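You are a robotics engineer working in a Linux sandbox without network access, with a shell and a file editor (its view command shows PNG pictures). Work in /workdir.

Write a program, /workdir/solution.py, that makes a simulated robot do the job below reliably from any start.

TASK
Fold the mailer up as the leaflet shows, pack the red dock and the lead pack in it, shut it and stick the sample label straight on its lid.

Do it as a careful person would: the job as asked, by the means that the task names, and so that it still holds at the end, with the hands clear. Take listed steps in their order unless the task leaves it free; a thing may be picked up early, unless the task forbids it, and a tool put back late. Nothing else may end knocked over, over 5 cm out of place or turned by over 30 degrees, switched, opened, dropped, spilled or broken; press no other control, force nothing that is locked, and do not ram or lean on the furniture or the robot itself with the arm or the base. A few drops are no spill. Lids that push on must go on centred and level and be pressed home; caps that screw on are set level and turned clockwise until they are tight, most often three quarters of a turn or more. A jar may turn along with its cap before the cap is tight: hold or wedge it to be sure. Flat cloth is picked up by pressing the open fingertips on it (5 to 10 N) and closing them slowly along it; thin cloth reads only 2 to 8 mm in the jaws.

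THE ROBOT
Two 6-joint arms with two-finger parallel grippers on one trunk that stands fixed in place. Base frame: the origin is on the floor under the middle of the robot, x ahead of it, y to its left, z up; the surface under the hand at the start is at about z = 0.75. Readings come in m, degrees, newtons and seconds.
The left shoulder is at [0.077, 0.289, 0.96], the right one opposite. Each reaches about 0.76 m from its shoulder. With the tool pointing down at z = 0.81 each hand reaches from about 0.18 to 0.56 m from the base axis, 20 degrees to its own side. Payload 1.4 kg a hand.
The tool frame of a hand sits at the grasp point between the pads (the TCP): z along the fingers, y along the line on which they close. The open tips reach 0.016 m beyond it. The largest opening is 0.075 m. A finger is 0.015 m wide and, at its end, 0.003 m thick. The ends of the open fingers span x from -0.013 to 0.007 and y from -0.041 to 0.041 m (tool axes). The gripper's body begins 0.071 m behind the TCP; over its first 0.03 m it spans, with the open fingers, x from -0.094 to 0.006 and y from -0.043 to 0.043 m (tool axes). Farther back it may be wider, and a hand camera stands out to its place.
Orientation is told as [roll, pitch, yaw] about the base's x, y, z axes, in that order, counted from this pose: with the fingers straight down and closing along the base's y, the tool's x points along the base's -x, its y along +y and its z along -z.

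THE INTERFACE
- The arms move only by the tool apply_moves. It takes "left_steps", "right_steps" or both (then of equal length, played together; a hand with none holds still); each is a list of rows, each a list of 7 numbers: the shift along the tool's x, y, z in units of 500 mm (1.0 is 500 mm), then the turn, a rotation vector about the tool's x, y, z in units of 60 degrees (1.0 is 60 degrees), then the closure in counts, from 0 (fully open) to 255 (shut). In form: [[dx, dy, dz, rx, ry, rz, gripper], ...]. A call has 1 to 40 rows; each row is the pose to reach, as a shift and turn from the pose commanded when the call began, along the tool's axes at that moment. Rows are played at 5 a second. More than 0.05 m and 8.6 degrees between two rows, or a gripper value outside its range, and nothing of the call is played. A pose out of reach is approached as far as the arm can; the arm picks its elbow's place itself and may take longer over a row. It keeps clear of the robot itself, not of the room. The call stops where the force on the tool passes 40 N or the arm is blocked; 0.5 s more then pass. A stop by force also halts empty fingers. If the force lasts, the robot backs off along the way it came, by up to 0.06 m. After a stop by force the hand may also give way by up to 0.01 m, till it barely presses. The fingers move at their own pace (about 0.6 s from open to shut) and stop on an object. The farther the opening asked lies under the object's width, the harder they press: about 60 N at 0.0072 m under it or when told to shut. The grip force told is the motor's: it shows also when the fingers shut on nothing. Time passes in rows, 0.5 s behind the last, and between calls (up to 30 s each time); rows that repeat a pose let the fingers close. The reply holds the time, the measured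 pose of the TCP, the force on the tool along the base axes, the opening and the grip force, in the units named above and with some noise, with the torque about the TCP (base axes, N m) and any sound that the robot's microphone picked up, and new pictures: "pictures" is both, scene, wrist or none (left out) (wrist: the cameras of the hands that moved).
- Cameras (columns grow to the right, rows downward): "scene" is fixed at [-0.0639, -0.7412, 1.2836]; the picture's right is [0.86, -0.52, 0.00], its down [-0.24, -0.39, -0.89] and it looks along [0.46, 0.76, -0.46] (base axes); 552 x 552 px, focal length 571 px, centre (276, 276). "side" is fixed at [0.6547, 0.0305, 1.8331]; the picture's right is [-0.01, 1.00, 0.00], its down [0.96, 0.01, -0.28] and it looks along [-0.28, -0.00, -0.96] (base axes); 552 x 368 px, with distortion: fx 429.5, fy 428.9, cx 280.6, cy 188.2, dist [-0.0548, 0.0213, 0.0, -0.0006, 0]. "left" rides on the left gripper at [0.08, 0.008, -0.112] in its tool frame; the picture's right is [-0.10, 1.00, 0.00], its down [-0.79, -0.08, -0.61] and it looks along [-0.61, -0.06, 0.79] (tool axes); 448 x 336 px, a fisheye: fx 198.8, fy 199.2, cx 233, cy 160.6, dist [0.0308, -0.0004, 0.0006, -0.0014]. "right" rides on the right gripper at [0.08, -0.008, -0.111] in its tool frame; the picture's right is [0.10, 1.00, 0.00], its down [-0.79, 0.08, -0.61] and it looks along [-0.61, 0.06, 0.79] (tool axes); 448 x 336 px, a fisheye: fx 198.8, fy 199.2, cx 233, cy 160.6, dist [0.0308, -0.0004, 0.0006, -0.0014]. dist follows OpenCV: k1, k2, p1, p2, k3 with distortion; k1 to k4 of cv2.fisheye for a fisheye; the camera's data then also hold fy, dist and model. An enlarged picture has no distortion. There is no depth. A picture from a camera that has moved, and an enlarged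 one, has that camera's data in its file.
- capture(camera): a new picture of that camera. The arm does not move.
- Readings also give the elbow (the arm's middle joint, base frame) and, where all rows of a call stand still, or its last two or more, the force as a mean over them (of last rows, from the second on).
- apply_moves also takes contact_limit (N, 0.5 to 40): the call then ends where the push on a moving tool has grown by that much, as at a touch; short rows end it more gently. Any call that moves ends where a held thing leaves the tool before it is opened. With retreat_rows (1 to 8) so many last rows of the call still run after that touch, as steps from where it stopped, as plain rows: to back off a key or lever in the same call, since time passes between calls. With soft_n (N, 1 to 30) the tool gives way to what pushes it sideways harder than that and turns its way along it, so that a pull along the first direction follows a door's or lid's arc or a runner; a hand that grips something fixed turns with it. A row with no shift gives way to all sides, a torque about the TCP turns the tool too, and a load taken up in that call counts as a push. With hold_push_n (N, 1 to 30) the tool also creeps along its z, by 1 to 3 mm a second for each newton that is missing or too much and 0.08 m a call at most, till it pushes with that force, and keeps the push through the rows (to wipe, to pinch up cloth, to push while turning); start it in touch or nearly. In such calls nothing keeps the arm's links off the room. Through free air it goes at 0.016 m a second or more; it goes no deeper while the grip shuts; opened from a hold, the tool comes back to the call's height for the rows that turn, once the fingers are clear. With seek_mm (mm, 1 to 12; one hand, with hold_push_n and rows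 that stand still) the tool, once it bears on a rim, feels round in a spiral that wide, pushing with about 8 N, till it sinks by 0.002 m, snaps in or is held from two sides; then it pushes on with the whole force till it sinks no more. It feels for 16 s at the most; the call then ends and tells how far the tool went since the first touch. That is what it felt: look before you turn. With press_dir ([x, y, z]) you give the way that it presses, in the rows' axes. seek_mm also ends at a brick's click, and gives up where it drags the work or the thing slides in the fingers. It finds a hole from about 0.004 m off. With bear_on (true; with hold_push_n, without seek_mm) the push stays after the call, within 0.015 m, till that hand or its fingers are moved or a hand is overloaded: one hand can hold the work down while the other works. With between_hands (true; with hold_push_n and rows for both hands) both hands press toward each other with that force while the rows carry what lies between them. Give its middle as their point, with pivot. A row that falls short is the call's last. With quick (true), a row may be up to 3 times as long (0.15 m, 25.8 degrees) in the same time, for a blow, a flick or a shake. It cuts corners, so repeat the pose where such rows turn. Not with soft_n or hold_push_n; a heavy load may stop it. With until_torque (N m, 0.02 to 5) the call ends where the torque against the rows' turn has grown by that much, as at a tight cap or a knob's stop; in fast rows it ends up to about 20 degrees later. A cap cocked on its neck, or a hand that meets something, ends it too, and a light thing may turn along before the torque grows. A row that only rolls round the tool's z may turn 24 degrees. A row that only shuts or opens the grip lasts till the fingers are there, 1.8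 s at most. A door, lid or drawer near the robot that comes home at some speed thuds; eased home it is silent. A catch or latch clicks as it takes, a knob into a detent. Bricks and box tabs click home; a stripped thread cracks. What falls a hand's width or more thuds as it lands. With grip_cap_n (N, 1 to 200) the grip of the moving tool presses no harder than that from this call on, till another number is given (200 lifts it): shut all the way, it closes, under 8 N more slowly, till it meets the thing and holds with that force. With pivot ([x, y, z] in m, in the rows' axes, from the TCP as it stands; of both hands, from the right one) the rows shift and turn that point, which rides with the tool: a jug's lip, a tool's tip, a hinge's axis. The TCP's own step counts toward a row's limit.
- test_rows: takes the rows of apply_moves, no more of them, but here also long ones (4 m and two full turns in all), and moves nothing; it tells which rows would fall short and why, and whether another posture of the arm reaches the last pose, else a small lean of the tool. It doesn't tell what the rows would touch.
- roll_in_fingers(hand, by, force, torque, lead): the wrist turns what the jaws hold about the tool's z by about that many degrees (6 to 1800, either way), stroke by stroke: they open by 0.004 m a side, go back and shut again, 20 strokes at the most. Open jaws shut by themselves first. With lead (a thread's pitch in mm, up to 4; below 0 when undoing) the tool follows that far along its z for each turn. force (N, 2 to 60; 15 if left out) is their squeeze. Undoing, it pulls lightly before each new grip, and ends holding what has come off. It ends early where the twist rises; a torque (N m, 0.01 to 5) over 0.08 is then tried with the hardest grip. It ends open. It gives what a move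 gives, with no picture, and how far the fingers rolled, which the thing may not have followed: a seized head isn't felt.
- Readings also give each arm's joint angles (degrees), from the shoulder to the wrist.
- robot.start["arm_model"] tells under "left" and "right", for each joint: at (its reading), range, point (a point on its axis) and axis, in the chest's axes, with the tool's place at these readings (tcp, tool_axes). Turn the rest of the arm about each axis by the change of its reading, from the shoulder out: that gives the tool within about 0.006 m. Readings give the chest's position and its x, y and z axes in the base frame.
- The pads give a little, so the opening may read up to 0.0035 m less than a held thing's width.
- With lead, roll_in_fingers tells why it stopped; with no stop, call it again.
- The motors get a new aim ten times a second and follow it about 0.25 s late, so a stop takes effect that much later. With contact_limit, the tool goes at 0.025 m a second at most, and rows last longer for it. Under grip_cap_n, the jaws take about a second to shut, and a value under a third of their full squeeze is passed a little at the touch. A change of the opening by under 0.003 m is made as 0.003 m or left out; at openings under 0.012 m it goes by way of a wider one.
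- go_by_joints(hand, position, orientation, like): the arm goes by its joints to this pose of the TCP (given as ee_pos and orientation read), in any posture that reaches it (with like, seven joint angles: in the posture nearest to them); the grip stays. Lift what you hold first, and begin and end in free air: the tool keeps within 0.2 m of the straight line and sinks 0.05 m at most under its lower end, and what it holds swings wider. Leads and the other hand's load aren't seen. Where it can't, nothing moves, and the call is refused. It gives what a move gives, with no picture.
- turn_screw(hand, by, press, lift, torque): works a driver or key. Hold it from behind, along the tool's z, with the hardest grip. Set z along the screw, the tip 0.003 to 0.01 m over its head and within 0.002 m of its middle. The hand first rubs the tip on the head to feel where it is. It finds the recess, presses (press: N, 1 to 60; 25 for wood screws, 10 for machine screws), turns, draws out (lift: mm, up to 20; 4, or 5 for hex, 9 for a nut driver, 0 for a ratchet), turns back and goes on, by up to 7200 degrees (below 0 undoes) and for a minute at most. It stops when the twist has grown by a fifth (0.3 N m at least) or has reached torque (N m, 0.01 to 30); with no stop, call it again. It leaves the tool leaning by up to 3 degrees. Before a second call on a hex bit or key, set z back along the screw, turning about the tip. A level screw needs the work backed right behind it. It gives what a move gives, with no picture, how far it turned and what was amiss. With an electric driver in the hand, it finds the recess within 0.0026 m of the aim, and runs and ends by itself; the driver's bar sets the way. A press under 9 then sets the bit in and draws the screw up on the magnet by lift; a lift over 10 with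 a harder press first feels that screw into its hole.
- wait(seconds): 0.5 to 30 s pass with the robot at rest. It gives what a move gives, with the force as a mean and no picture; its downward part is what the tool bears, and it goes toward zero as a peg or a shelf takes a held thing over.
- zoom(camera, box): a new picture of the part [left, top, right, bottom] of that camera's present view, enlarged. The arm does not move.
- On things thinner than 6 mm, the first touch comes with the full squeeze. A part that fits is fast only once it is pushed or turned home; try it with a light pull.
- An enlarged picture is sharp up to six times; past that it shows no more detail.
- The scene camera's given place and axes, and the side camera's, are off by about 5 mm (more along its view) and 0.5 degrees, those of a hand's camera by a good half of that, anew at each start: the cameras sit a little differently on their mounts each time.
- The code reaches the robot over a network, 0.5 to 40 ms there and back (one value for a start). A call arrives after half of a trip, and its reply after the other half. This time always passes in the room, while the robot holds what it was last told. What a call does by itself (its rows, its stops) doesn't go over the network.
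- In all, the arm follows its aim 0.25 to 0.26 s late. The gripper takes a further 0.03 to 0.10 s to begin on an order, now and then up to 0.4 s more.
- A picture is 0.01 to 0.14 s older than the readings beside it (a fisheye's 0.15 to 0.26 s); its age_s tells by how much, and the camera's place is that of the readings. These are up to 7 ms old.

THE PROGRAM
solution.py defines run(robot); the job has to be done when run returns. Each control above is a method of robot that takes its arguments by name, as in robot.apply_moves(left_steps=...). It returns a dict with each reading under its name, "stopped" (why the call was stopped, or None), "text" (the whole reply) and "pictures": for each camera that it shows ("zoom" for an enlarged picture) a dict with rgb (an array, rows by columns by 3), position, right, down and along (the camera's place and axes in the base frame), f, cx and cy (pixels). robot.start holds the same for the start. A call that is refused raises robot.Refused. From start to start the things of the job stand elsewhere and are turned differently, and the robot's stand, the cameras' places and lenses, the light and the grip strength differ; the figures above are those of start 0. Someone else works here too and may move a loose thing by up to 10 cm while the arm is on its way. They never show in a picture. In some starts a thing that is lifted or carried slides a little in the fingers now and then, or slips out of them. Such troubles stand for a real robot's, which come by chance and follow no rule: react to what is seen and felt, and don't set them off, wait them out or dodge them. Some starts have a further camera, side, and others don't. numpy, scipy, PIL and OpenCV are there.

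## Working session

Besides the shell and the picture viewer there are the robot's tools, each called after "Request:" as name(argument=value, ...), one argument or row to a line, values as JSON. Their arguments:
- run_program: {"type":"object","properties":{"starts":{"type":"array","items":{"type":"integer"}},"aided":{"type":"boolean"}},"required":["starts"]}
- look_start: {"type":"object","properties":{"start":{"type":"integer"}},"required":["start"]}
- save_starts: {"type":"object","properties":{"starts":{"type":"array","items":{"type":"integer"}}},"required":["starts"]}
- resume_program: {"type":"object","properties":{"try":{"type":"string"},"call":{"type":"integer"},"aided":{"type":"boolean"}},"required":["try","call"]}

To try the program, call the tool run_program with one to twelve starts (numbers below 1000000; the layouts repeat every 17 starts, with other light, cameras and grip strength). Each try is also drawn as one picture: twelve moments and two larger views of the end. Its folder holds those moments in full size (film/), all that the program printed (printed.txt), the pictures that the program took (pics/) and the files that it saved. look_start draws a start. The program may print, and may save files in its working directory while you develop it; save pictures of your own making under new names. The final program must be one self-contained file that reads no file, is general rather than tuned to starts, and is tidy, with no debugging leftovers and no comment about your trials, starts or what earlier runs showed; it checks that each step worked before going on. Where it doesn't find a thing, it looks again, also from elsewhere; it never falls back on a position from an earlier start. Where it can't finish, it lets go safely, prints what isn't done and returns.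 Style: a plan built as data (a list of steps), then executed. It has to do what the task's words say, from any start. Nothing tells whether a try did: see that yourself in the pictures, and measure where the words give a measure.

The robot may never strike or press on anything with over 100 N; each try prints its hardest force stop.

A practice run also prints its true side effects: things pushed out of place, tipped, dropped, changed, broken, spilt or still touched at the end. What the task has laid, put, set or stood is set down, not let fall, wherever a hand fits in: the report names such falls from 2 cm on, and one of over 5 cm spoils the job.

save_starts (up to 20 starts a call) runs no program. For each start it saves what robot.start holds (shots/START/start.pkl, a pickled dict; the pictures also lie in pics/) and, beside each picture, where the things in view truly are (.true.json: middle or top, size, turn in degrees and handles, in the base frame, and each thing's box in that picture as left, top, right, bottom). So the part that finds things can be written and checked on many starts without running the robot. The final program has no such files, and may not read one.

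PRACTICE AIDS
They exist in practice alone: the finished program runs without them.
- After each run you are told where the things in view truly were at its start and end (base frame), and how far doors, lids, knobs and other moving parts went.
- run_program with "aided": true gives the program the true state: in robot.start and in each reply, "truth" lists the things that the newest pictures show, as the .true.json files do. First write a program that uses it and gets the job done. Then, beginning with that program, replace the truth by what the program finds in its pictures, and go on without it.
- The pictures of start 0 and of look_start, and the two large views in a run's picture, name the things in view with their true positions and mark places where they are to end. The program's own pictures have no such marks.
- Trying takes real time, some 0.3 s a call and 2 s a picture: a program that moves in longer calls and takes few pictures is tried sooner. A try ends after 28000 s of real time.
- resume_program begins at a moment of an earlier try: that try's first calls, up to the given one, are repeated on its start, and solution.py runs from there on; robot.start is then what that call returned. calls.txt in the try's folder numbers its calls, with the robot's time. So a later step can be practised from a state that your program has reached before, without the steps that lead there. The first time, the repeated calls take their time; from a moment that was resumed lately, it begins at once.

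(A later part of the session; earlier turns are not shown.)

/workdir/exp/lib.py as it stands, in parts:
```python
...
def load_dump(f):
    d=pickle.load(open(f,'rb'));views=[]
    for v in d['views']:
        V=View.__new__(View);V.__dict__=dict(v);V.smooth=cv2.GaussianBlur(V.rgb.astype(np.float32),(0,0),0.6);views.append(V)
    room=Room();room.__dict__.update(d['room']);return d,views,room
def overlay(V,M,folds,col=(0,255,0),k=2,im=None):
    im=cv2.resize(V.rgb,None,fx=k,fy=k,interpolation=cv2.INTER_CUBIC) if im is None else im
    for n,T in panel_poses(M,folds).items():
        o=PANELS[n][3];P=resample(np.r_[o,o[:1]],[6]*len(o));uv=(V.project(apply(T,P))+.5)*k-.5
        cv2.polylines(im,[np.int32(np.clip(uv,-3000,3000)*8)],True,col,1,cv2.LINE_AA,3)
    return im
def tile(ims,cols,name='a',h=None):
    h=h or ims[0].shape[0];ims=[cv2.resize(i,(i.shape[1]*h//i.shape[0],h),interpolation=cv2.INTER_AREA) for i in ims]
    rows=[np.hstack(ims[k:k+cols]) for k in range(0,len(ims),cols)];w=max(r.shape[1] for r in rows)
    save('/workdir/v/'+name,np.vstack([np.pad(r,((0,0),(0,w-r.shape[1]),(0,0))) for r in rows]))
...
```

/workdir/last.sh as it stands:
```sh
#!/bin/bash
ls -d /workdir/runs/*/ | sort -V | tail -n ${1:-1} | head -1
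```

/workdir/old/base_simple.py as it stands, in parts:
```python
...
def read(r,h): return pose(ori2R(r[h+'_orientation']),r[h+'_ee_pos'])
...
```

```bash
cd /workdir && cat src/g_track.py
```

```text
# ---------------------------------------------------------------- following the mailer
NAMES = list(PANELS)
PARENTS = [None if parent is None else NAMES.index(parent) for parent, *_ in PANELS.values()]


def carried_by():
    """[a, b] tells whether panel b moves along when panel a is folded."""
    carried = np.eye(len(NAMES), dtype=bool)
    for k, parent in enumerate(PARENTS[1:], 1):
        carried[:, k] |= carried[:, parent]
    return carried


def edge_table():
    """Samples of all edges: their panel, the fold that they are the crease of (else 0), and point, direction and normal."""
    rows = []
    for k, (_, _, _, outline) in enumerate(PANELS.values()):
        for sample in edge_samples(outline, 0.007):
            creases = [j for j, (_, at, axis, other) in enumerate(PANELS.values()) if j and k in (j, PARENTS[j])
                       and norm(np.cross(sample[0] - at, axis)) < 0.0003 and (other @ axis).min() < sample[0] @ axis < (other @ axis).max()]
            if k not in creases:
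                rows.append((k, sum(creases), sample))
    return [np.array(column) for column in zip(*rows)]


CARRIED = carried_by()
EDGE_PANEL, EDGE_CREASE, EDGES = edge_table()


def ramp(x, low, high):
    return np.clip((x - low) / (high - low), 0, 1)


class Clues:
    """What a picture shows of card, bench and edges, and what stands in its way."""

    def __init__(self, view, balls, things, slack=(0.003, 0.7)):
        self.view, self.slack, rgb = view, slack, view.smooth
        warm = warmth(rgb)
        shades = np.stack([np.log(rgb.sum(-1) + 40), 4 * warm], -1)
        gx, gy = (cv2.Sobel(shades, -1, *order, scale=1 / 8) for order in ((1, 0), (0, 1)))
        tensor = cv2.GaussianBlur(np.stack([(gx * gx - gy * gy).sum(-1), (2 * gx * gy).sum(-1)], -1), (0, 0), 0.8)
        card = ramp(warm, 0.04, 0.09) * ramp(rgb[..., 1] / (rgb[..., 0] + 1), 0.5, 0.6) * (rgb[..., 0] > rgb[..., 1])
        clear = view.inside(np.stack(np.meshgrid(*map(np.arange, view.size)), -1), 4).astype(np.uint8)
        rings = np.array([[np.cos(a), np.sin(a)] for a in np.linspace(0, 2 * np.pi, 12, endpoint=False)])
        for centre, radius in zip(balls, np.resize(RADII, len(balls))):
            ray = centre - view.T[:3, 3]
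            if norm(ray) > radius + 0.03 and unit(ray) @ view.T[:3, 2] > 0.2:
                ring = centre + (radius + 0.002) * rings @ pointing(ray, view.T[:3, 0])[:, :2].T
                cv2.fillConvexPoly(clear, np.clip(view.project(ring), -9999, 9999).astype(np.int32), 0)
        self.shades, self.things = shades, list(things)
        self.maps = np.dstack([card, is_bench(rgb), clear, tensor]).astype(np.float32)

    def at(self, uv):
        """Card, bench, not hidden, and the two parts of the edges' direction."""
        u, v = np.moveaxis(np.clip(np.round(uv), 0, self.view.size - 1).astype(int), -1, 0)
        return np.moveaxis(self.maps[v, u], -1, 0)

    def in_sight(self, P, poses):
        """Whether points, in batches with their panels' poses, are not hidden by the mailer or other things."""
        eye, seen = self.view.T[:3, 3], np.ones(P.shape[:-1], bool)
        rays = (P - eye).astype(np.float32).swapaxes(-1, -2)
        for planes in [PANEL_SLABS[k] @ inv(poses[..., k, :, :]) for k in range(len(NAMES))] + self.things:
            rate = planes[..., :3].astype(np.float32) @ rays + np.float32(1e-9)
            t = -(planes @ np.r_[eye, 1])[..., None].astype(np.float32) / rate
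            enter, leave = np.where(rate < 0, t, 0).max(-2), np.where(rate > 0, t, 1).min(-2)
            seen &= (enter > leave) | ((1 - enter) * norm(P - eye) < 0.003)
        return seen

    def across(self, P, along, out):
        """Pixels of edge points, and the picture's directions across those edges, outward."""
        uv = self.view.project(P)
        normal = unit((self.view.project(P + 0.001 * along) - uv)[..., ::-1] * [-1, 1] + 1e-9)
        return uv, normal * np.where(((self.view.project(P + 0.001 * out) - uv) * normal).sum(-1) < 0, -1, 1)[..., None]

    def support(self, edges, poses):
        """For each edge sample: above 0 where the picture shows it, below where it does not, 0 where it is hidden."""
        uv, normal = self.across(*edges)
        _, _, clear, a, b = self.at(uv)
        strength = np.sqrt(np.maximum(a * (normal[..., 0] ** 2 - normal[..., 1] ** 2) + 2 * b * normal.prod(-1), 0))
        card, bench, *_ = self.at(self.view.project(edges[0] - 0.005 * edges[2]))
        shown = np.maximum(card, self.at(uv - 2 * normal)[0]) * ramp(strength, 0.012, 0.06) * (1.6 - 0.6 * self.at(uv + 3 * normal)[0])
        return (shown - 0.45 - bench) * clear * self.in_sight(edges[0], poses)

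    def match(self, edges, poses, reach):
        """The edge samples that are seen within reach: their index, how far off (pixels), and how that changes as they move."""
        uv, normal = self.across(*edges)
        index = np.nonzero(self.at(uv)[2] * self.in_sight(edges[0], poses))[0]
        uv, normal, P, s = uv[index], normal[index], edges[0][index], np.arange(-reach - 3, reach + 3.1, 0.5)
        line = uv[:, None] + normal[:, None] * s[:, None]
        shades = np.stack([map_coordinates(self.shades[..., k], line.T[::-1], order=1, mode='nearest').T for k in range(2)], -1)
        card, _, clear, *_ = self.at(line)
        strength = norm(shades[:, 7:-5] - shades[:, 5:-7])
        peak = (strength > np.roll(strength, 1, 1)) & (strength >= np.roll(strength, -1, 1)) & (abs(s[6:-6]) < reach)
        merit = peak * np.sqrt(ramp(strength, 0.025, 0.5)) * card[:, :-12] * (2 - card[:, 12:]) * clear[:, 12:] * np.exp(-(s[6:-6] / reach) ** 2)
        good = np.nonzero(merit.max(1, initial=0) > 0.1)[0]
        k, P, normal = merit[good].argmax(1), P[good], normal[good]
        a, b, c = (strength[good, k + j] for j in (-1, 0, 1))
        slope = np.stack([((self.view.project(P + 1e-4 * e) - uv[good]) * normal).sum(1) / 1e-4 for e in np.eye(3)], 1)
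        rim = CARD / 2 * abs((slope * np.cross(edges[1], edges[2])[index[good]]).sum(1)) * (1 - card[good, k + 12])
        self.expected = len(index)
        return index[good], s[k + 6] + 0.25 * (a - c) / (a - 2 * b + c - 1e-9) - rim, slope


def all_poses(M, folds):
    return np.stack(np.broadcast_arrays(*panel_poses(M, folds).values()), -3)


def placed_edges(poses, chosen):
    """Points, directions and normals of the chosen edge samples."""
    T = poses[..., EDGE_PANEL[chosen], :, :]
    P, along, out = (turned(T[..., :3, :3], EDGES[chosen, k]) for k in range(3))
    return P + T[..., :3, 3], along, out


def slide_to_fit(clues, M, folds, spread):
    """The mailer's rough place: where the pictures show card on it and bench round it."""
    poses = all_poses(M, folds)
    P, _, out = placed_edges(poses, slice(None, None, 2))
    sets = []
    for points, sign in ((np.r_[P - 0.004 * out, P - 0.02 * out], 1), (np.r_[P + 0.004 * out, P + 0.02 * out], -1)):
        for c in clues:
            eye = c.view.T[:3, 3]
            sets.append((c, sign, apply(inv(M), points if sign > 0 else points[c.in_sight(eye + 3 * (points - eye), poses)])))

    def placed(X):
        return M @ flat_pose(0.01 * X[..., 0], 0.01 * X[..., 1], 3 * X[..., 2], 0)

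    def cost(X):
        total = 0.2 * np.sqrt(1 + (X ** 2).sum(1))
        for c, sign, points in sets:
            card, bench, clear, *_ = c.at(c.view.project(apply(placed(X), points[None])))
            total += (clear * (0.3 * (1 - card) + 0.7 * bench if sign > 0 else card) - 0.3 * clear).sum(1)
        return total
    x = search(cost, 3, count=40, rounds=5, spread=spread)[1]
    return placed(search(cost, 3, x, count=30, rounds=4, spread=0.2 * spread)[1])


def fit_edges(clues, M, folds, free, unsure=(), reaches=(7, 5, 3, 2), anchor=0.02):
    """Fits the mailer's place, the free folds and each camera to the edges seen, leaving out the unsure panels.

    Gives the place, the folds, and the share of the edges in sight that were met."""
    folds, turning = dict(folds), [NAMES.index(name) for name in free]
    chosen = np.nonzero(~CARRIED[[NAMES.index(name) for name in unsure]].any(0)[EDGE_PANEL])[0]
    spread = np.concatenate([[anchor, anchor, 10 * anchor], np.full(len(free), 0.1)] + [np.repeat([c.slack[0], np.radians(c.slack[1])], 3) for c in clues])
    total, first = np.zeros(len(spread)), 3 + len(free)
    for reach in reaches:
        poses, rows, misses = all_poses(M, folds), [], []
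        edges = placed_edges(poses, chosen)
        for n, c in enumerate(clues):
            index, miss, slope = c.match(edges, poses, reach)
            P, J = edges[0][index], np.zeros((len(index), len(spread)))
            J[:, :2], J[:, 2] = slope[:, :2], np.cross(P - M[:3, 3], slope)[:, 2]
            for column, k in enumerate(turning, 3):
                _, at, axis, _ = PANELS[NAMES[k]]
                J[:, column] = CARRIED[k, EDGE_PANEL[chosen[index]]] * (np.cross(P - apply(poses[k], at), slope) @ poses[k, :3, :3] @ axis)
            J[:, first + 6 * n:first + 6 * n + 6] = -np.c_[slope, np.cross(P - c.view.T[:3, 3], slope)]
            rows.append(J * spread)
            misses.append(miss)
        J, miss, x = np.concatenate(rows), np.concatenate(misses), np.zeros(len(spread))
        for scale in (0.6, 0.35, 0.25):
            weight = 1 / (1 + ((miss - J @ x) / (scale * reach)) ** 2)
            x = np.linalg.solve(J.T @ (J * weight[:, None]) + np.eye(len(x)), J.T @ (weight * miss) - total)
        total, met, x = total + x, (abs(miss - J @ x) < 1).sum(), x * spread
        M = shift([*x[:2], 0]) @ M @ pose(rv(x[2] * EZ), np.zeros(3))
        folds.update({name: folds[name] + np.degrees(a) for name, a in zip(free, x[3:])})
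        for c, y in zip(clues, x[first:].reshape(-1, 6)):
            c.view.T = pose(rv(y[3:]) @ c.view.T[:3, :3], c.view.T[:3, 3] + y[:3])
    return M, folds, met / max(sum(c.expected for c in clues), 40)


def search_folds(clues, M, folds, name, free, worked):
    """The likeliest angles of a panel and of all that hang on it, and how well the pictures support them."""
    k, expected = NAMES.index(name), folds.get(name, 0.0)
    rigid = CARRIED[k] & ~CARRIED[[NAMES.index(other) for other in worked if other != name and CARRIED[k, NAMES.index(other)]]].any(0)
    chosen = np.nonzero(rigid[EDGE_PANEL])[0]
    bent = np.array([90] + [abs(folds[other]) for other in NAMES[1:]])
    angles, own = np.array([expected]), np.zeros(1)
    if name in free:
        low, high = (0 if PARENTS[k] == 0 else -75, 130) if name in worked else (expected - 30, expected + 30)
        angles = np.r_[expected, np.arange(max(low, 0) if PARENTS[k] == 0 else low, high, 1.5)]
        poses = all_poses(M, {**folds, name: angles})
        edges = placed_edges(poses, chosen)
        support = sum(c.support(edges, poses) for c in clues) * np.interp(bent[EDGE_CREASE[chosen]], [0, 40], [0.4, 1])
        doubt = np.minimum(abs(angles - expected) / (40 if name in worked else 4), 5) + 100 * (edges[0][..., 2].min(1) < TABLE_Z - 0.012)
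        own, whole = support[:, EDGE_PANEL[chosen] == k].sum(1) - doubt, support.sum(1) - doubt
        tries = [whole.argmax()]
        for j in np.argsort(-np.maximum(own, whole)):
            if len(tries) < (3 if name in worked and CARRIED[k].sum() > 1 else 1) and abs(angles[tries] - angles[j]).min() > 5:
                tries.append(j)
        angles, own = angles[tries], own[tries]
    results = []
    for angle, score in zip(angles, own):
        found = {**folds, name: angle} if k else folds
        for child in (NAMES[j] for j, parent in enumerate(PARENTS) if parent == k):
            more, found = search_folds(clues, M, found, child, free, worked)
            score += more
        results.append((score, found))
    return max(results, key=lambda result: result[0])


def track(clues, M, folds, free, worked, spread=1.5):
    """The mailer's place and folds, and how sure they are. folds holds what is expected of the panels that were worked on."""
    M = slide_to_fit(clues, M, folds, spread)
    M, _, _ = fit_edges(clues, M, folds, [], worked)
    _, folds = search_folds(clues, M, folds, 'floor', [name for name in free if not name.startswith('top')], worked)
    return fit_edges(clues, M, folds, free, reaches=(4, 3, 2, 2))


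def watch_pose(rig, arm, swing=0.0):
    M = rig.room.M
    return rig.free_pose(arm, pose(rot(EZ, yaw_of(M) / 2 + swing), M[:3, 3]) @ pose(pointing([0.15, -0.45 * arm.s, -1], -EX), mm(-15, 160 * arm.s, 135)))


def fixed_view(rig, camera, point, radius):
    """An enlarged picture of what lies round a point, placed by the camera's corrected pose."""
    whole = rig.fixed[camera]
    half = whole.f[0] * radius / norm(point - whole.T[:3, 3]) * whole.size / whole.size[1]
    corner = np.clip(whole.project(point) - half, 0, np.maximum(whole.size - 2 * half, 0))
    box = [int(v) for v in (*corner, *np.minimum(corner + 2 * half, whole.size))]
    view = View(rig.call('zoom', camera=camera, box=box)['pictures']['zoom'])
    view.T = whole.T @ inv(whole.told) @ view.told
    return view


def clues_of(rig, view, **options):
    balls = np.concatenate([arm_balls(arm.hand, ik(arm.hand, arm.pose), arm.width) for arm in rig.arms.values()])
    return Clues(view, balls, rig.room.things.values(), **options)


def watch(rig, swing=0.0):
    """Pictures of the mailer from both hands, drawn back, and from the scene camera."""
    arms = []
    for arm in sorted(rig.arms.values(), key=lambda arm: len(arm.queue)):
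        if (T := watch_pose(rig, arm, swing)) is not None:
            rig.travel(arm, T, OPEN)
            rig.move(arm, arm.goal)
            arms.append(arm)
    views = [rig.hand_view(arm) for arm in arms]
    return [clues_of(rig, view) for view in views] + [clues_of(rig, fixed_view(rig, 'scene', apply(rig.room.M, mm(50, 0, 40)), 0.24), slack=(0.002, 0.15))]


def look(rig):
    """Sees where the mailer lies and how it is folded; in doubt, with a wider search and from elsewhere."""
    room, results = rig.room, []
    loose = [name for name in NAMES[1:] if name.split()[-1] not in room.clicked or name.startswith(('outer', 'wing'))]
    worked = [name for name in loose if name in room.worked or 'ear' in name and PANELS[name][0] in room.worked]
    bent = [name for name in loose if name in worked or abs(room.folds[name]) > 2]
    for swing in (0, 20, -20):
        clues = watch(rig, swing)
        dump(rig, 'look', clues)  # DEV
        for spread, free, unsure in ((1.5, bent, worked), (4, loose, bent), (7, loose, loose)):
            results.append(track(copy.deepcopy(clues), room.M, room.folds, free, unsure, spread))
            M, folds, sure = max(results, key=lambda result: result[2])
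            if sure > 0.5 - 0.025 * len(results):
                room.M, room.worked = M, {}
                room.folds.update(folds)
                room.clicked -= {side for side in SIDE if folds['outer ' + side] < 75}
                report(rig, sure, len(results))  # DEV
                return
    raise Trouble('the mailer cannot be made out')


def hand_error(rig, arm):
    """The move from where a hand is thought to be to where its camera sees it against the mailer."""
    room, clue = rig.room, clues_of(rig, rig.hand_view(arm), slack=(0.004, 0.8))
    dump(rig, 'near', [clue], tip=arm.pose)  # DEV
    thought = clue.view.T.copy()
    sure = fit_edges([clue], room.M, room.folds, [], reaches=(12, 8, 5, 3, 2), anchor=1e-5)[2]
    error = clue.view.T @ inv(thought)
    log('   near', round(sure, 2), ((error @ arm.pose - arm.pose)[:3, 3] @ room.M[:3, :3] * 1e3).round(1), np.degrees(log_rot(error[:3, :3])).round(1))  # DEV
    if sure < 0.2:
        raise Trouble('the mailer is not as it was')
    return error
```

```bash
cd /workdir && cat exp/dev.py exp/k1.py sum.sh dr.sh mk.sh; ls -d runs/06* 2>/dev/null || ./last.sh
```

```text
import pickle, os
np.set_printoptions(precision=3, suppress=True, linewidth=170)
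def save(name,img): cv2.imwrite(name+'.png',np.ascontiguousarray(img[...,::-1]))
def fzoom(rig,cn,p,rad,name=None):
    V=rig.fixed[cn]
    u,v=V.project(p);k=V.f[0]*rad/np.linalg.norm(p-V.T[:3,3]);a=V.size[0]/V.size[1]
    r=rig.call('zoom',camera=cn,box=[int(max(0,u-k*a)),int(max(0,v-k)),int(min(V.size[0],u+k*a)),int(min(V.size[1],v+k))])
    if name: save(name,r['pictures']['zoom']['rgb'])
    return r
SHORT={'front wall':'front','back wall':'back','lid':'lid','tuck flap':'tuck'}
for _s in SIDE:
    SHORT.update({_s+' front ear':'front ear '+_s,_s+' back ear':'back ear '+_s,_s+' lid wing':'wing '+_s,_s+' outer wall':'outer '+_s,_s+' wall top':'top '+_s,_s+' inner wall':'inner '+_s})
def tfolds(r):
    return {SHORT.get(t['name'][7:],t['name']):t['now'] for t in r.get('truth',[]) if 'now' in t and t['name'].startswith('mailer')}
def tM(r):
    for t in r.get('truth',[]):
        if t['name']=='mailer': return t['centre'],t['yaw']+90,t['tilt']
def abbr(k): return ''.join(w[0] for w in k.split()).upper() if ' ' in k else k
def tstr(r): return ' '.join('%s=%.0f'%(abbr(k),v) for k,v in sorted(tfolds(r).items()) if abs(v)>0.7)+' M=%s'%(tM(r),)
SEEN={};LASTM=[None];FRESH=[{}]
class Counted:
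    def __init__(s,robot,n=0): s.robot=robot;s.n=n;s.last='';s.start=robot.start;s.Refused=robot.Refused
    def __getattr__(s,k):
        f=getattr(s.robot,k)
        def g(**kw):
            s.n+=1;s.last=k;r=f(**kw);SEEN.update(tfolds(r));FRESH[0]={**({} if k=='apply_moves' else FRESH[0]),**tfolds(r)};LASTM[0]=true_M(r) if true_M(r) is not None else LASTM[0]
            return r
        return g
def state_of(rig,extra={}):
    rest={k:v for k,v in rig.__dict__.items() if k not in('robot','reply','arms','left','right','room','fixed')}
    fixed={k:{n:x for n,x in v.__dict__.items() if n not in('rgb','smooth')} for k,v in getattr(rig,'fixed',{}).items()}
    return pickle.dumps((rig.robot.n,{h:a.__dict__ for h,a in rig.arms.items()},fixed,extra,rig.room.__dict__,rest))
AUTO={};_call=Rig.call
def _logged(rig,name,**kw):
    r=_call(rig,name,**kw)
    if 'left_ee_pos' in r: AUTO[rig.robot.n]=state_of(rig)
    return r
Rig.call=_logged
def checkpoint(rig,name,**extra):
    rig.flush()
    if rig.robot.last not in('apply_moves','wait'): rig.wait(0.5)
    open('ck_%s.pkl'%name,'wb').write(state_of(rig,extra))
    log('CK',name,'call',rig.robot.n)
def load_state(path):
    if '@' in path: d,n=path.split('@');return pickle.loads(pickle.load(open('/workdir/runs/%s/auto.pkl'%d,'rb'))[int(n)])
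    return pickle.load(open('/workdir/runs/'+path,'rb'))
def restore(robot,path):
    n,arms,fixed,extra,room,rest=load_state(path)
    rig=Rig(Counted(robot,n));rig.room.__dict__.update(room);rig.__dict__.update(rest)
    for h in arms: rig.arms[h].__dict__.update(arms[h])
    rig.fixed={}
    for k,d in fixed.items(): v=View.__new__(View);v.__dict__=d;rig.fixed[k]=v
    return rig,extra
def true_M(r):
    T={t['name']:t for t in r.get('truth',[])}
    if 'mailer' not in T: return None
    c=T['mailer']['centre'];yaws=[T['mailer']['yaw']+90]
    for n,o in(('front wall',90),('back wall',-90),('left outer wall',0),('right outer wall',180)):
        if 'mailer '+n in T: a=T['mailer '+n]['axis'];yaws.append(yaws[0]+wrap(np.degrees(np.arctan2(a[1],a[0]))-o-yaws[0]))
    return flat_pose(c[0],c[1],np.mean(yaws))
def true_look(rig,expect={}):
    """aided stand-in for the cameras"""
    rig.flush();r=rig.reply if SEEN else rig.call('capture',camera='scene')
    if not r.get('truth'): rig.room.folds.update(expect);return
    f=SEEN;M=LASTM[0]
    rig.room.folds.update({**{k:0 for k in PANELS if k!="floor"},**rig.room.folds,**f})
    if M is not None:
        if not hasattr(rig,'tfix'): rig.tfix=inv(M)@rig.room.M;rig.tworld=rig.room.M@inv(M)
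        rig.room.M=rig.tworld@M
    log('== @%d t%.0f'%(rig.robot.n,rig.reply['t']),' '.join('%s=%.0f'%(abbr(k),v) for k,v in sorted(rig.room.folds.items()) if abs(v)>1.5),'M',(rig.room.M[:2,3]*1e3).round(),round(float(yaw_of(rig.room.M)),1))
def hand_pose(p,fingers,camera):
    z=unit(fingers);x=unit(np.asarray(camera,float)-z*(z@np.asarray(camera,float)))
    return pose(np.array([x,np.cross(z,x),z]).T,mm(*p))
def at(T,p): return pose(T[:3,:3],mm(*p))
def rel(M,a): return ((inv(M)@a.pose)[:3,3]*1e3).round(1)
WATCH=[]
def layout(i):
    import json,glob
    return {t['name']:t for f in glob.glob('/workdir/shots/%d/pics/*.true.json'%i) for t in json.load(open(f))['things']}
def true_things(rig):
    if "feeder" in rig.room.things: return
    """dev: obstacles of a start from the saved truth"""
    L=[layout(i) for i in range(17)]
    T=min(L,key=lambda T:norm(rig.room.M[:2,3]-T['mailer']['centre'][:2])+0.002*abs(yaw_of(rig.room.M)-T['mailer']['yaw']-90) if 'mailer' in T else 9)
    for n,m in(('red dock','dock'),('lead pack','pack'),('sample tray','tray'),('sample label','label')):
        if n in T: t=T[n];rig.room.things[m]=block(getattr(rig,'tworld',np.eye(4))@flat_pose(*t['centre'][:2],t['yaw']),*t['size'][:2],0,t['foot_top_z'][1]-TABLE_Z)
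    t=T['sample label'];y=wrap(t['yaw']+90-yaw_of(rig.room.M),180)+yaw_of(rig.room.M)
    rig.room.things['feeder']=block(getattr(rig,'tworld',np.eye(4))@flat_pose(*t['centre'][:2],y)@shift(mm(40,0,0)),0.115,0.105,0,0.075)
def home(rig):
    for a in rig.arms.values():
        if gap(a.goal,home_pose(a))[0]>0.01: rig.travel(a,home_pose(a))
def ang(rig,*names): f=SEEN;return '/'.join('%.0f'%f.get(n,-99) for n in names)
def why(st,room,others=None):
    """dev: tightness per key and kind"""
    arm=st.arm;log('why',arm.hand,st.x.round(1))
    for n,(k,T,push) in enumerate(zip(st.keys,st.poses(st.x[None]),st.pushes)):
        q=ik(arm.hand,T);b=arm_balls(arm.hand,q,k['opening']);led=q-arm.offset+give(arm.hand,q,push)
        tc=st.touching if st.meets<=n<len(st.keys)-1 else ();c=room.crowding(b,k['folds'],tc,st.reach)[0];w=''
        if c>0.4:
            bb=np.repeat(b,len(RADII),0);bb[~np.eye(len(RADII),dtype=bool)]=[0.4,0,2];cc=room.crowding(bb,k['folds'],tc,st.reach);j=cc.argmax();w='ball%d@%s'%(j,(apply(inv(room.M),b[0,j])*1e3).round())
        s=max(strain(q-arm.offset)[0],strain(led)[0]);o=others.crowding(b)[0] if others else 0
        if max(c,s,o)>0.4: log('  key',n,'room %.1f %s strain %.1f %s other %.1f'%(c,w,s,np.degrees(q[0]).round() if s>0.4 else '',o))
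def log(*a):
    with open('log.txt','a') as f: print(*a,file=f)
def _one_thread():
    import ctypes
    cv2.setNumThreads(1)
        for f in('scipy_openblas_set_num_threads64_','scipy_openblas_set_num_threads','openblas_set_num_threads64_','openblas_set_num_threads'):
            if hasattr(ctypes.CDLL(l),f): getattr(ctypes.CDLL(l),f)(1)
_one_thread()
def run(robot):
    import traceback
    try: main(robot)
    except Exception: log(''.join(l for l in traceback.format_exc().splitlines(True) if not l.strip().startswith(('~','^')))[-500:])
    pickle.dump(AUTO,open('auto.pkl','wb'))
STEP=['']
def dump(rig,name,clues,**more):
    pickle.dump(dict(views=[dict(c.view.__dict__,smooth=None) for c in clues],balls=np.concatenate([arm_balls(a.hand,ik(a.hand,a.pose),a.width) for a in rig.arms.values()]),room=rig.room.__dict__,seen=dict(SEEN),fresh=set(FRESH[0]),trueM=LASTM[0],step=STEP[0],**more),open('%s_%03d.pkl'%(name,rig.robot.n),'wb'))
def report(rig,sure=0,n=0):
    rig.wait(0.5);F=rig.room.folds
    log('== @%d t%.0f q%.2f/%d'%(rig.robot.n,rig.reply['t'],sure,n),' '.join('%s=%.0f'%(abbr(k),v)+('(%.0f%s)'%(SEEN[k],'' if k in FRESH[0] else '?') if abs(SEEN.get(k,v)-v)>2.5 else '') for k,v in sorted(F.items()) if abs(v)>1.5 or abs(SEEN.get(k,0))>2.5),'M',*(rig.room.M[:2,3]*1e3).round().astype(int),round(float(yaw_of(rig.room.M))))
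def main(robot):
    if RESUME: rig,X=restore(robot,RESUME)
    else: rig=Rig(Counted(robot));calibrate(rig);survey(rig)
    if rig.room.bench is None: rig.room.bench=np.ones((9,9))
    WATCH[:]=['front','back']
    execute(rig,PLAN)
#!/bin/bash
# sum.sh RUNPREFIX [n] : short form of the logs
for d in /workdir/runs/$1*; do echo "--- ${d##*/}"; grep -v '^    \|^   plan\|^   near\|^   place\|^  File\|^  key\|^why\|stops so far\|^fixed' $d/log.txt | python3 -c "
import sys,re
s='';old={}
for l in sys.stdin:
    l=l.rstrip()
    if l.startswith('##'): s=l[3:].replace('the ','');continue
    if l.startswith('=='):
        out=[]
        for w in l.split()[1:]:
            m=re.match(r'(\w+)=(-?\d+)(\(.*\))?',w)
            if m:
                v=int(m[2])
                if abs(v-old.get(m[1],0))<3 and (not m[3] or '?' in m[3]): continue
                old[m[1]]=v
            out.append(w)
        print(s,*out)
    elif l: print(l)
" | tail -${2:-40} | cut -c1-170; done
#!/bin/bash
# dr.sh exp ck : build and dry-run
./mk.sh $1 $2; rm -f /tmp/dry/log.txt; python3 dry.py $2; grep -v '^     \|offset' /tmp/dry/log.txt | tail -${3:-12} | cut -c1-150
#!/bin/bash
# ./mk.sh exp/x.py [RUN@call] : library + dev helpers + experiment
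cd /workdir; cat src/[a-x]_*.py exp/dev.py $1 > solution.py; echo "RESUME='$2'" >> solution.py; python3 -m py_compile solution.py
runs/060_start18
runs/060_start19
runs/060_start3
runs/060_start8
runs/061_start13
runs/061_start18
runs/061_start19
runs/061_start3
runs/061_start5
runs/061_start8
runs/062_start17
runs/062_start19
runs/062_start20
runs/062_start21
runs/062_start23
runs/062_start25
runs/062_start26
runs/062_start32
```

```bash
cd /workdir && grep -n "roll in the left" runs/062_start17/log.txt; awk '/## roll in the left/{f=1} f' runs/062_start17/log.txt | head -70 | cut -c1-200
```

```text
167:## roll in the left wall
175:## roll in the left wall
## roll in the left wall
   plan left 2 2.0 [3.4 3.1 0.1] 0.48 [ 0.5  0.4 -0.5  0.7 -0. ]
   place 11.6 1.4 2.0 [ 0.4   -0.067] 16
   plan left 0.0 [0.]
   near 0.75 [-1.9 -1.5  0.4] [-0.  -0.5  0.2]
     6 @292 [ 1. -4. -2.] [] -99 [] 90/79 w 2 0
     7 @293 [-2.  0. -1.] [] -99 [] 90/79 w 2 0
== @298 t487 q0.78/1 back=80 BEL=91 BER=93 front=90 FEL=91 FER=89 IL=23(21) lid=-52 WR=34 M 402 -63 15
## roll in the left wall
   plan left 0 0.11 [0.2 0.7 0.5] 0.19 [0.9 0.2 0.1 1.5 2.1]
   near 0.74 [-0.4  2.2 -0.3] [ 0.3 -0.1 -0.1]
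     4 @302 [-3.  2. -2.] [0. 0.] 5/14/48 [4, 12, 48] 90/78 w 0 0
     5 @303 [-4.  3. -2.] [-0.1 -0.3] 29/12/42 [24, 12, 48] 90/78 w 0 0
     6 @304 [-4. -1. -1.] [-0.4 -0.3] 54/9/37 [48, 12, 48] 90/78 w 0 0
     7 @305 [-2. -1.  1.] [-0.  -0.8] 76/9/36 [68, 12, 48] 90/78 w 46 46
     8 @306 [ 1. -4.  3.] [-0.  -0.6] 90/12/42 [83, 12, 54] 90/78 w 55 54
     9 @307 [ 1. -5.  3.] [ 0.2 -0.2] 90/16/65 [85, 12, 74] 90/78 w 55 53
     10 @308 [ 3. -4.  3.] [-0.1] 90/15/94 [87, 12, 92] 90/78 w 44 44
     11 @309 [ 4. -3. -1.] [0.5] 90/13/112 [90, 12, 110] 90/78 w 31 32
     12 @310 [ 5. -4.  0.] [0.3] 90/14/132 [90, 17, 125] 90/78 w 24 24
   ! 311 stopped in row 2 (left hand): the held thing left the tool; the commanded pose is now the measured one
     13 @312 [ 6. -3.  0.] [0.3] 90/40/127 [90, 35, 125] 90/78 w 15 17
     14 @313 [ 4.  2. -2.] [0.4] 90/47/126 [90, 49, 125] 90/78 w 11 11
     15 @314 [ 0.  3. -2.] [] 90/49/128 [90, 90, 90] 90/79 w 11 12
     16 @315 [2. 0. 1.] [] 90/50/128 [90, 90, 90] 90/79 w 12 12
     17 @316 [ 4. -0.  3.] [] 90/51/127 [90, 90, 90] 90/79 w 11 12
     18 @317 [ 8. -3.  7.] [] 90/53/126 [90, 90, 90] 90/79 w 11 12
   near 0.67 [ 4.5 -7.3  1.3] [1.1 1.8 0.5]
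     2 @324 [-19.  -3. -44.] [] 82 [92] 90/82 w 0 0
    again back 90/86/95 90/82
   ! 327 heard: click
   near 0.31 [-0.5  1.5  6.5] [ 0.6  2.5 -3.1]
     2 @332 [-18.  -6. -29.] [] 90 [92] 90/84 w 0 0
    again front 90/95/85 90/88
== @340 t553 q0.76/1 back=89 BEL=90 BER=94 front=90 FEL=90 FER=89 IL=90(85) lid=-52 OL=91 TL=90(94) WR=34 M 406 -50 17
## kink the right flap
   plan right 0 0.0 [0. 0. 0. 0. 0.] 0.0 [0. 0. 0. 0. 0.]
   near 0.78 [ 3.2 -0.8  1. ] [ 0.9 -0.7 -0. ]
    feel [5.]
    feel [5. 5.]
     4 @348 [-29. -30. -35.] [0.] 0/0 [6, 6] 90/88 w 50 50
== @354 t574 q0.77/1 back=89 BEL=90 BER=93 front=90 FEL=90 FER=89 IL=90(85) IR=2 lid=-53 OL=91 TL=90(94) WR=33 M 405 -52 17
## kink the right flap
   plan right 0 0.0 [0. 0. 0. 0. 0.] 0.0 [0. 0. 0. 0. 0.]
   near 0.75 [ 2.6 -2.3  1.5] [ 0.6 -0.7  0.1]
    feel [5.]
    feel [5. 5.]
     4 @362 [-28. -31. -35.] [0.] 0/0 [6, 6] 90/88 w 50 50
== @368 t594 q0.77/1 back=89 BEL=90 BER=93 front=90 FEL=90 FER=89 IL=90(85) IR=3(0) lid=-53 OL=91 TL=90(94) WR=34 M 405 -52 17
## kink the right flap
   plan right 0 0.0 [0. 0. 0. 0. 0.] 0.0 [0. 0. 0. 0. 0.]
   near 0.74 [ 2.9 -2.6  1.5] [ 0.6 -0.4  0.2]
    feel [5.]
    feel [5. 5.]
     4 @376 [-27. -30. -34.] [0.] 0/0 [6, 6] 90/88 w 50 50
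== @382 t615 q0.76/1 back=89 BEL=90 BER=93 front=90 FEL=90 FER=89 IL=90(85) IR=2 lid=-53 OL=91 TL=90(94) WR=34 M 405 -52 17
## kink the right flap
   plan right 0 0.0 [0. 0. 0. 0. 0.] 0.0 [0. 0. 0. 0. 0.]
   near 0.73 [ 2.8 -2.9  1.7] [ 0.6 -0.6  0.1]
    feel [5.]
    feel [5. 5.]
     4 @390 [-29. -32. -34.] [0.] 0/0 [6, 6] 90/88 w 50 50
== @396 t635 q0.77/1 back=89 BEL=90 BER=93 front=90 FEL=90 FER=89 IL=90(85) lid=-53 OL=92 TL=90(94) WR=33 M 405 -52 17
## kink the right flap
   plan right 0 0.0 [0. 0. 0. 0. 0.] 0.0 [0. 0. 0. 0. 0.]
   near 0.74 [ 2.7 -2.4  1.5] [ 0.7 -0.5  0.1]
    feel [5.]
    feel [5. 5.]
     4 @404 [-29. -31. -35.] [0.] 0/0 [6, 6] 90/88 w 50 50
== @410 t656 q0.76/1 back=89 BEL=90 BER=93 front=90 FEL=90 FER=90 IL=90(85) IR=3(0) lid=-53 OL=91 TL=90(94) WR=34 M 405 -52 17
```

```bash
cd /workdir && ls runs/062_start17 | head -30; sed -n 300,350p runs/062_start17/calls.txt | cut -c1-220
```

```text
auto.pkl
calls.txt
film
film.png
log.txt
look_054.pkl
look_074.pkl
look_093.pkl
look_105.pkl
look_121.pkl
look_139.pkl
look_161.pkl
look_180.pkl
look_199.pkl
look_213.pkl
look_231.pkl
look_251.pkl
look_269.pkl
look_278.pkl
look_287.pkl
look_297.pkl
look_339.pkl
look_353.pkl
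look_367.pkl
look_381.pkl
look_395.pkl
look_409.pkl
look_423.pkl
look_437.pkl
look_451.pkl
300 492.7 s capture
301 493.5 s apply_moves
302 496.4 s apply_moves
303 497.9 s apply_moves
304 499.7 s apply_moves
305 501.0 s apply_moves
306 502.8 s apply_moves
307 503.9 s apply_moves
308 504.8 s apply_moves
309 505.8 s apply_moves
310 506.7 s apply_moves
311 508.3 s apply_moves
312 509.1 s apply_moves
313 510.5 s apply_moves
314 511.8 s apply_moves
315 512.9 s apply_moves
316 513.8 s apply_moves
317 514.7 s apply_moves
318 516.3 s wait
319 524.0 s apply_moves
320 524.0 s capture
321 524.8 s apply_moves
322 525.9 s apply_moves
323 526.6 s apply_moves
324 528.5 s apply_moves
325 531.0 s apply_moves
326 532.0 s wait
327 537.4 s apply_moves
328 537.4 s capture
329 538.4 s apply_moves
330 539.3 s apply_moves
331 540.1 s apply_moves
332 541.6 s apply_moves
333 544.1 s apply_moves
334 545.2 s wait
335 548.9 s apply_moves
336 551.7 s apply_moves
337 551.7 s capture
338 551.8 s capture
339 551.9 s zoom
340 553.4 s wait
341 559.5 s apply_moves
342 559.5 s capture
343 560.4 s apply_moves
344 561.3 s apply_moves
345 562.0 s apply_moves
346 563.5 s apply_moves
347 564.8 s apply_moves
348 565.8 s apply_moves
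349 567.5 s apply_moves
350 572.1 s apply_moves
```

```bash
cd /workdir && cat exp/lib.py ed.py; ls runs/062_start19/near_* | tail -6; tail -30 runs/062_start19/log.txt | cut -c1-200
```

```text
import glob,pickle,json,os,time,sys
for _f in sorted(glob.glob('/workdir/src/[a-x]_*.py')): exec(compile(open(_f).read(),_f,'exec'))
exec(open('/workdir/exp/dev.py').read())
def shot(i):
    s=pickle.load(open(f'/workdir/shots/{i}/start.pkl','rb'));T={}
    for f in glob.glob(f'/workdir/shots/{i}/pics/*.true.json'):
        for t in json.load(open(f))['things']: T[t['name']]=t
    return s,T
def load_dump(f):
    d=pickle.load(open(f,'rb'));views=[]
    for v in d['views']:
        V=View.__new__(View);V.__dict__=dict(v);V.smooth=cv2.GaussianBlur(V.rgb.astype(np.float32),(0,0),0.6);views.append(V)
    room=Room();room.__dict__.update(d['room']);return d,views,room
def overlay(V,M,folds,col=(0,255,0),k=2,im=None):
    im=cv2.resize(V.rgb,None,fx=k,fy=k,interpolation=cv2.INTER_CUBIC) if im is None else im
    for n,T in panel_poses(M,folds).items():
        o=PANELS[n][3];P=resample(np.r_[o,o[:1]],[6]*len(o));uv=(V.project(apply(T,P))+.5)*k-.5
        cv2.polylines(im,[np.int32(np.clip(uv,-3000,3000)*8)],True,col,1,cv2.LINE_AA,3)
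    return im
def tile(ims,cols,name='a',h=None):
    h=h or ims[0].shape[0];ims=[cv2.resize(i,(i.shape[1]*h//i.shape[0],h),interpolation=cv2.INTER_AREA) for i in ims]
    rows=[np.hstack(ims[k:k+cols]) for k in range(0,len(ims),cols)];w=max(r.shape[1] for r in rows)
    save('/workdir/v/'+name,np.vstack([np.pad(r,((0,0),(0,w-r.shape[1]),(0,0))) for r in rows]))
def pic(f):
    d=json.load(open(f[:-4]+'.json'));d['rgb']=cv2.imread(f)[...,::-1];return View(d)
def cal_clues(run,side=False):
    A=pickle.load(open('/workdir/runs/%s/auto.pkl'%run,'rb'));last=min(n for n in A if pickle.loads(A[n])[4]['M'] is not None)
    class R: start=shot(3)[0];Refused=Exception
    end,_=restore(R,'%s@%d'%(run,last));out=[]
    for f in sorted(glob.glob('/workdir/runs/%s/pics/*.png'%run)):
        n,cam=os.path.basename(f)[:-4].split('_');n=int(n)
        if 0<n<last and cam!='zoom' and (side or cam!='side'):
            rig,_=restore(R,'%s@%d'%(run,max(k for k in A if k<=n)));V=pic(f)
            for h,a in rig.arms.items(): a.offset,a.mount=end.arms[h].offset,end.arms[h].mount
            if cam in SIDE: a=rig.arms[cam];V.T=a.pose@a.mount@inv(a.told)@V.told
            else: V.T=end.fixed[cam].T
            out.append(clues_of(rig,V))
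    return end,out
def sub(f,*pairs):
    s=open(f).read()
    for a,b in pairs:
        assert a in s,(f,a)
        s=s.replace(a,b)
    open(f,'w').write(s)
def block(f,first,nxt,new):
    s=open(f).read();a=s.index(first);b=s.index(nxt,a+1) if nxt else len(s)
    open(f,'w').write(s[:a]+new+s[b:])
runs/062_start19/near_350.pkl
runs/062_start19/near_366.pkl
runs/062_start19/near_392.pkl
runs/062_start19/near_400.pkl
runs/062_start19/near_408.pkl
runs/062_start19/near_416.pkl
== @390 t622 q0.75/1 back=90 BEL=90 BER=90 front=90 FEL=90 FER=90 IL=90 IR=90 lid=-52 OL=92(90) OR=90 TL=90 TR=90 WR=36 M 394 -118 3
## bend the tuck
   plan left 0.34 [0.3]
   near 0.12 [-4.2 -1.   1.2] [-0.1 -0.1 -0.3]
TROUBLE the mailer is not as it was
== @398 t634 q0.76/1 back=90 BEL=90 BER=90 front=90 FEL=90 FER=90 IL=90 IR=90 lid=-53 OL=92 OR=89 TL=90 TR=90 WR=37 M 396 -119 3
## bend the tuck
   plan left 0.34 [0.3]
   near 0.1 [-4.3 -1.   1.3] [-0.1 -0.1 -0.3]
TROUBLE the mailer is not as it was
== @406 t647 q0.76/1 back=90 BEL=90 BER=90 front=89 FEL=90 FER=90 IL=90 IR=90 lid=-53 OL=91 OR=89 TL=90 TR=90 WR=37 M 397 -119 3
## bend the tuck
   plan left 0.34 [0.3]
   near 0.02 [4.  1.1 1.9] [-0.1 -0.1  0.3]
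TROUBLE the mailer is not as it was
== @414 t659 q0.77/1 back=91 BEL=90 BER=90 front=89 FEL=90 FER=90 IL=90 IR=90 lid=-53 OL=91 OR=89 TL=90 TR=90 WR=37 M 396 -120 2
## bend the tuck
   plan left 0.35 [0.3]
   near 0.02 [3.4 0.9 1.6] [-0.1 -0.1  0.3]
TROUBLE the mailer is not as it was
== @422 t672 q0.78/1 back=91 BEL=90 BER=90 front=89 FEL=90 FER=90 IL=90 IR=90 lid=-53 OL=91 OR=90 TL=90 TR=90 WR=37 M 397 -120 2
Traceback (most recent call last):
  File "solution.py", line 2152, in run
    try: main(robot)
  File "solution.py", line 2166, in main
    execute(rig,PLAN)
  File "solution.py", line 2028, in execute
    raise Trouble('could not ' + step.name)
<run_path>.Trouble: could not bend the tuck
```

```bash
cd /workdir && cat src/a_geom.py src/g_zsurvey.py
```

```text
import contextlib
import copy
import re
from collections import Counter, namedtuple

import numpy as np
import cv2
from scipy.ndimage import map_coordinates
from scipy.optimize import least_squares
from scipy.spatial import ConvexHull
from scipy.spatial.transform import Rotation

# ---------------------------------------------------------------- geometry
TABLE_Z = 0.75
DOWN = np.diag([-1.0, 1.0, -1.0])
EX, EY, EZ = np.eye(3)


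class Trouble(Exception):
    """A step that could not be done."""


class NoRoom(Trouble):
    """A step that the arms have no room or reach for."""


def rv(v):
    """Rotation matrices of rotation vectors."""
    v = np.array(v, float)
    return Rotation.from_rotvec(v.reshape(-1, 3)).as_matrix().reshape(v.shape + (3,))


def rot(axis, degrees):
    return rv(np.asarray(axis, float) * np.radians(degrees)[..., None])


def log_rot(R):
    return Rotation.from_matrix(R.reshape(-1, 3, 3)).as_rotvec().reshape(R.shape[:-1])


def turned(R, v):
    return (R @ np.asarray(v, float)[..., None])[..., 0]


def pose(R, p):
    T = np.zeros(np.broadcast_shapes(np.shape(R)[:-2], np.shape(p)[:-1]) + (4, 4))
    T[..., :3, :3], T[..., :3, 3], T[..., 3, 3] = R, p, 1
    return T


def shift(p):
    return pose(np.eye(3), p)


def turn_about(point, axis, degrees):
    R = rot(axis, degrees)
    return pose(R, point - turned(R, point))


def inv(T):
    R = T[..., :3, :3].swapaxes(-1, -2)
    return pose(R, -turned(R, T[..., :3, 3]))


def apply(T, P):
    """Points moved by one pose, or a list of points moved by each of many poses."""
    P = np.asarray(P, float) @ T[..., :3, :3].swapaxes(-1, -2)
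    return P + (T[..., None, :3, 3] if P.ndim >= T.ndim > 2 else T[..., :3, 3])


def blend(A, B, t):
    t = np.asarray(t, float)[..., None]
    return pose(A[:3, :3] @ rv(t * log_rot(A[:3, :3].T @ B[:3, :3])), A[:3, 3] + t * (B[:3, 3] - A[:3, 3]))


def gap(A, B):
    """Distance (m) and angle (degrees) between poses."""
    D = inv(A) @ B
    return norm(D[..., :3, 3]), np.degrees(norm(log_rot(D[..., :3, :3])))


def norm(v):
    return np.linalg.norm(v, axis=-1)


def unit(v):
    v = np.asarray(v, float)
    return v / norm(v)[..., None]


def mm(*v):
    return np.array(v, float) / 1000


def wrap(degrees, period=360):
    return (degrees + period / 2) % period - period / 2


def flat_pose(x, y, yaw, z=TABLE_Z):
    return pose(rot(EZ, yaw), np.stack(np.broadcast_arrays(x, y, z), -1))


def yaw_of(T):
    return np.degrees(np.arctan2(T[..., 1, 0], T[..., 0, 0]))


def tool_axes(roll, pitch, yaw):
    return rot(EZ, yaw) @ rot(EY, pitch) @ rot(EX, roll) @ DOWN


def pointing(fingers, camera):
    """Tool axes with the fingers along one direction and the camera's side toward another."""
    z = unit(fingers)
    y = unit(np.cross(z, camera))
    return np.stack(np.broadcast_arrays(np.cross(y, z), y, z), -1)


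def search(cost, size, first=None, count=160, rounds=7, spread=1.0):
    """Lowest cost found by sampling ever closer round the best samples, and where it lies."""
    best = np.zeros(size) if first is None else first
    X = best + spread * RANDOM.standard_normal((3 * count, size))
    for k in range(rounds):
        X[0] = best
        costs = cost(X)
        order = np.argsort(costs)
        best, lowest, parents = X[order[0]], costs[order[0]], X[order[:max(2, 14 - 2 * k)]]
        X = parents[RANDOM.integers(len(parents), size=count)]
        X = X + spread * 0.45 * 0.72 ** k * RANDOM.standard_normal(X.shape) * (RANDOM.random(X.shape) < 0.6)
    return lowest, best


RANDOM = np.random.default_rng(0)

# ---------------------------------------------------------------- the other things
# Each has a frame on the bench, with x along its long side.
def tier(length, width, z):
    return np.array([[x * length / 2, y * width / 2, z] for x in (-1, 1) for y in (-1, 1)]) / 1000


def is_green(rgb):
    return (rgb[..., 1] > 1.3 * rgb[..., 0]) & (rgb[..., 1] > 1.1 * rgb[..., 2])


def is_red(rgb):
    return rgb[..., 0] > 1.9 * rgb[..., 1:].max(-1) + 5


def on_green(rgb):
    """What lies within green patches, and is neither green nor red."""
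    within = np.zeros(rgb.shape[:2], np.uint8)
    for outline in outlines(is_green(rgb)):
        cv2.fillConvexPoly(within, cv2.convexHull(outline), 1)
    return (within > 0) & ~is_green(rgb) & (cv2.dilate(np.uint8(is_red(rgb)), np.ones((5, 5))) == 0)


def whites(rgb):
    bench = np.median(np.r_[rgb[is_bench(rgb)][:, 1], 90])
    return [rgb.min(-1) > min(level * bench, 235) for level in (1.15, 1.45, 1.8)]


Kind = namedtuple('Kind', 'corners masks')
KINDS = {
    'tray': Kind(np.r_[tier(196, 106, 0), tier(196, 106, 12)], lambda rgb: [is_green(rgb)]),
    'dock': Kind(np.r_[tier(64, 42, 7), tier(54, 30, 49)], lambda rgb: [is_red(rgb)]),
    'pack': Kind(np.r_[tier(70, 36, 4), tier(70, 36, 24)], lambda rgb: [on_green(rgb)]),
    'label': Kind(tier(80, 60, 75), whites),
}
COMPASS = np.array([[np.cos(a), np.sin(a)] for a in np.linspace(0, 2 * np.pi, 24, endpoint=False)])


def outlines(mask):
    mask = cv2.morphologyEx(cv2.morphologyEx(np.uint8(mask), cv2.MORPH_CLOSE, np.ones((3, 3))), cv2.MORPH_OPEN, np.ones((3, 3)))
    return [c[:, 0] for c in cv2.findContours(mask, cv2.RETR_EXTERNAL, cv2.CHAIN_APPROX_NONE)[0] if len(c) > 25]


def fit_outline(view, outline, corners):
    """The place of a convex thing that would show that outline, and the misfit (m)."""
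    height = TABLE_Z + corners[:, 2].mean()
    middle = view.on_plane((outline.max(0) + outline.min(0)) / 2, height)
    away = middle - view.T[:3, 3]
    if not (0 < middle[0] < 0.85 and abs(middle[1]) < 0.8) or away[2] * (view.T[:3, :3] @ view.rays(outline[0]))[2] < 0:
        return None, 1.0
    across = pointing(away, view.T[:3, 0])

    def extent(rays):
        rays = rays @ across
        return norm(away) * (rays[:, :2] / rays[:, 2:] @ COMPASS.T).max(0)
    seen = extent(view.rays(outline) @ view.T[:3, :3].T) + 0.5 * norm(away) / view.f[0]

    def misfit(x):
        return extent(apply(flat_pose(*x), corners) - view.T[:3, 3]) - seen
    first = min(([*middle[:2], yaw] for yaw in range(-90, 90, 15)), key=lambda x: norm(misfit(x)))
    if abs(misfit(first).mean()) > 0.012:
        return None, 1.0
    fit = least_squares(misfit, first, x_scale=[1, 1, 1500], loss='soft_l1', f_scale=0.002, max_nfev=15)
    return flat_pose(*fit.x[:2], wrap(fit.x[2], 180)), np.sqrt(np.mean(fit.fun ** 2))


def feeder_behind(view, T):
    """The label's frame, turned so that its dark feeder lies toward x, or None."""
    def shade(x):
        return np.median(view.colours(view.project(apply(T, [mm(x + k, y, 75) for k in (-8, 0, 8) for y in (-24, -8, 8, 24)]))).max(-1))
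    ahead, behind = shade(60), shade(-60)
    return None if min(ahead, behind) > 0.42 * shade(0) else T @ flat_pose(0, 0, 180 * (ahead > 1.25 * behind), 0)


def find_thing(clues, name):
    """Where the pictures show a thing best, or None."""
    found = [(0.007, None)]
    for c in clues:
        for outline in (outline for mask in KINDS[name].masks(c.view.smooth) for outline in outlines(mask & (c.maps[..., 2] > 0))):
            T, misfit = fit_outline(c.view, outline, KINDS[name].corners)
            if name == 'label' and T is not None:
                T = feeder_behind(c.view, T)
            if T is not None:
                hidden = 1 - c.at(outline[:, None] + 3 * COMPASS[::6])[2].min(1).mean()
                found.append((misfit * 0.07 / np.ptp(KINDS[name].corners[:, 0]) + norm(T[:3, 3] - c.view.T[:3, 3]) / c.view.f[0] + 0.01 * hidden, T))
    log('   find', name, round(min(f[0] for f in found) * 1e3, 1))  # DEV
    return min(found, key=lambda f: f[0])[1]


def note_thing(room, name, T):
    room.places[name] = T
    length, width, height = KINDS[name].corners.max(0)
    room.things[name] = block(T, 2 * length + 0.004, 2 * width + 0.004, 0, height + 0.003)
    if name == 'label':
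        room.things['feeder'] = block(T @ shift(mm(43, 0, 0)), 0.118, 0.12, 0, 0.075)


def map_bench(room, clues):
    """How far each spot of the bench lies from its edge and from all that stands on it."""
    grid = BENCH_CORNER + BENCH_CELL * np.stack(np.meshgrid(np.arange(120), np.arange(200), [0], indexing='ij'), -1)[:, :, 0]
    _, bench, clear, *_ = np.stack([c.at(c.view.project(grid)) for c in clues], 1)
    under = slab_distances(PANEL_SLABS @ inv(all_poses(room.M, room.folds)), grid).min(0) < 0.012
    free = cv2.morphologyEx(np.uint8((bench * clear).any(0) | under), cv2.MORPH_OPEN, np.ones((3, 3)))
    labels = cv2.connectedComponents(free)[1]
    free, within = labels == np.median(labels[under]), np.zeros_like(free)
    cv2.fillConvexPoly(within, cv2.convexHull(np.argwhere(free.T)), 1)
    free = cv2.morphologyEx(within & (free | ~clear.any(0)), cv2.MORPH_CLOSE, np.ones((5, 5)))
    room.bench = BENCH_CELL * (cv2.distanceTransform(free, cv2.DIST_L2, 3) - cv2.distanceTransform(1 - free, cv2.DIST_L2, 3))


def overview(rig, swing=0):
    """Pictures of the whole bench from both raised hands and from the fixed cameras."""
    for arm in rig.arms.values():
        rig.travel(arm, home_pose(arm) @ pose(rot(EZ, swing * arm.s), np.zeros(3)), OPEN)
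        rig.move(arm, arm.goal)
    views = [rig.hand_view(arm) for arm in rig.arms.values()]
    for camera, known in rig.fixed.items():
        views.append(View(rig.call('capture', camera=camera)['pictures'][camera]))
        views[-1].T = known.T
    return [clues_of(rig, view) for view in views]


def survey(rig):
    room, clues = rig.room, overview(rig, 25) + overview(rig, -15)
    for name in KINDS:
        if (T := find_thing(clues, name)) is not None:
            note_thing(room, name, T)
    map_bench(room, clues)
```

```bash
cd /workdir && cat > /tmp/n1.py <<'E'
exec(open('/workdir/exp/lib.py').read())
ims=[]
for f in sys.argv[1:]:
    d,views,room=load_dump('/workdir/runs/'+f+'.pkl')
    for V in views: ims.append(overlay(V,room.M,room.folds))
tile(ims,3,'a',500)
E
python3 /tmp/n1.py 062_start19/near_392 062_start19/look_389
```

```text
(no output)
```

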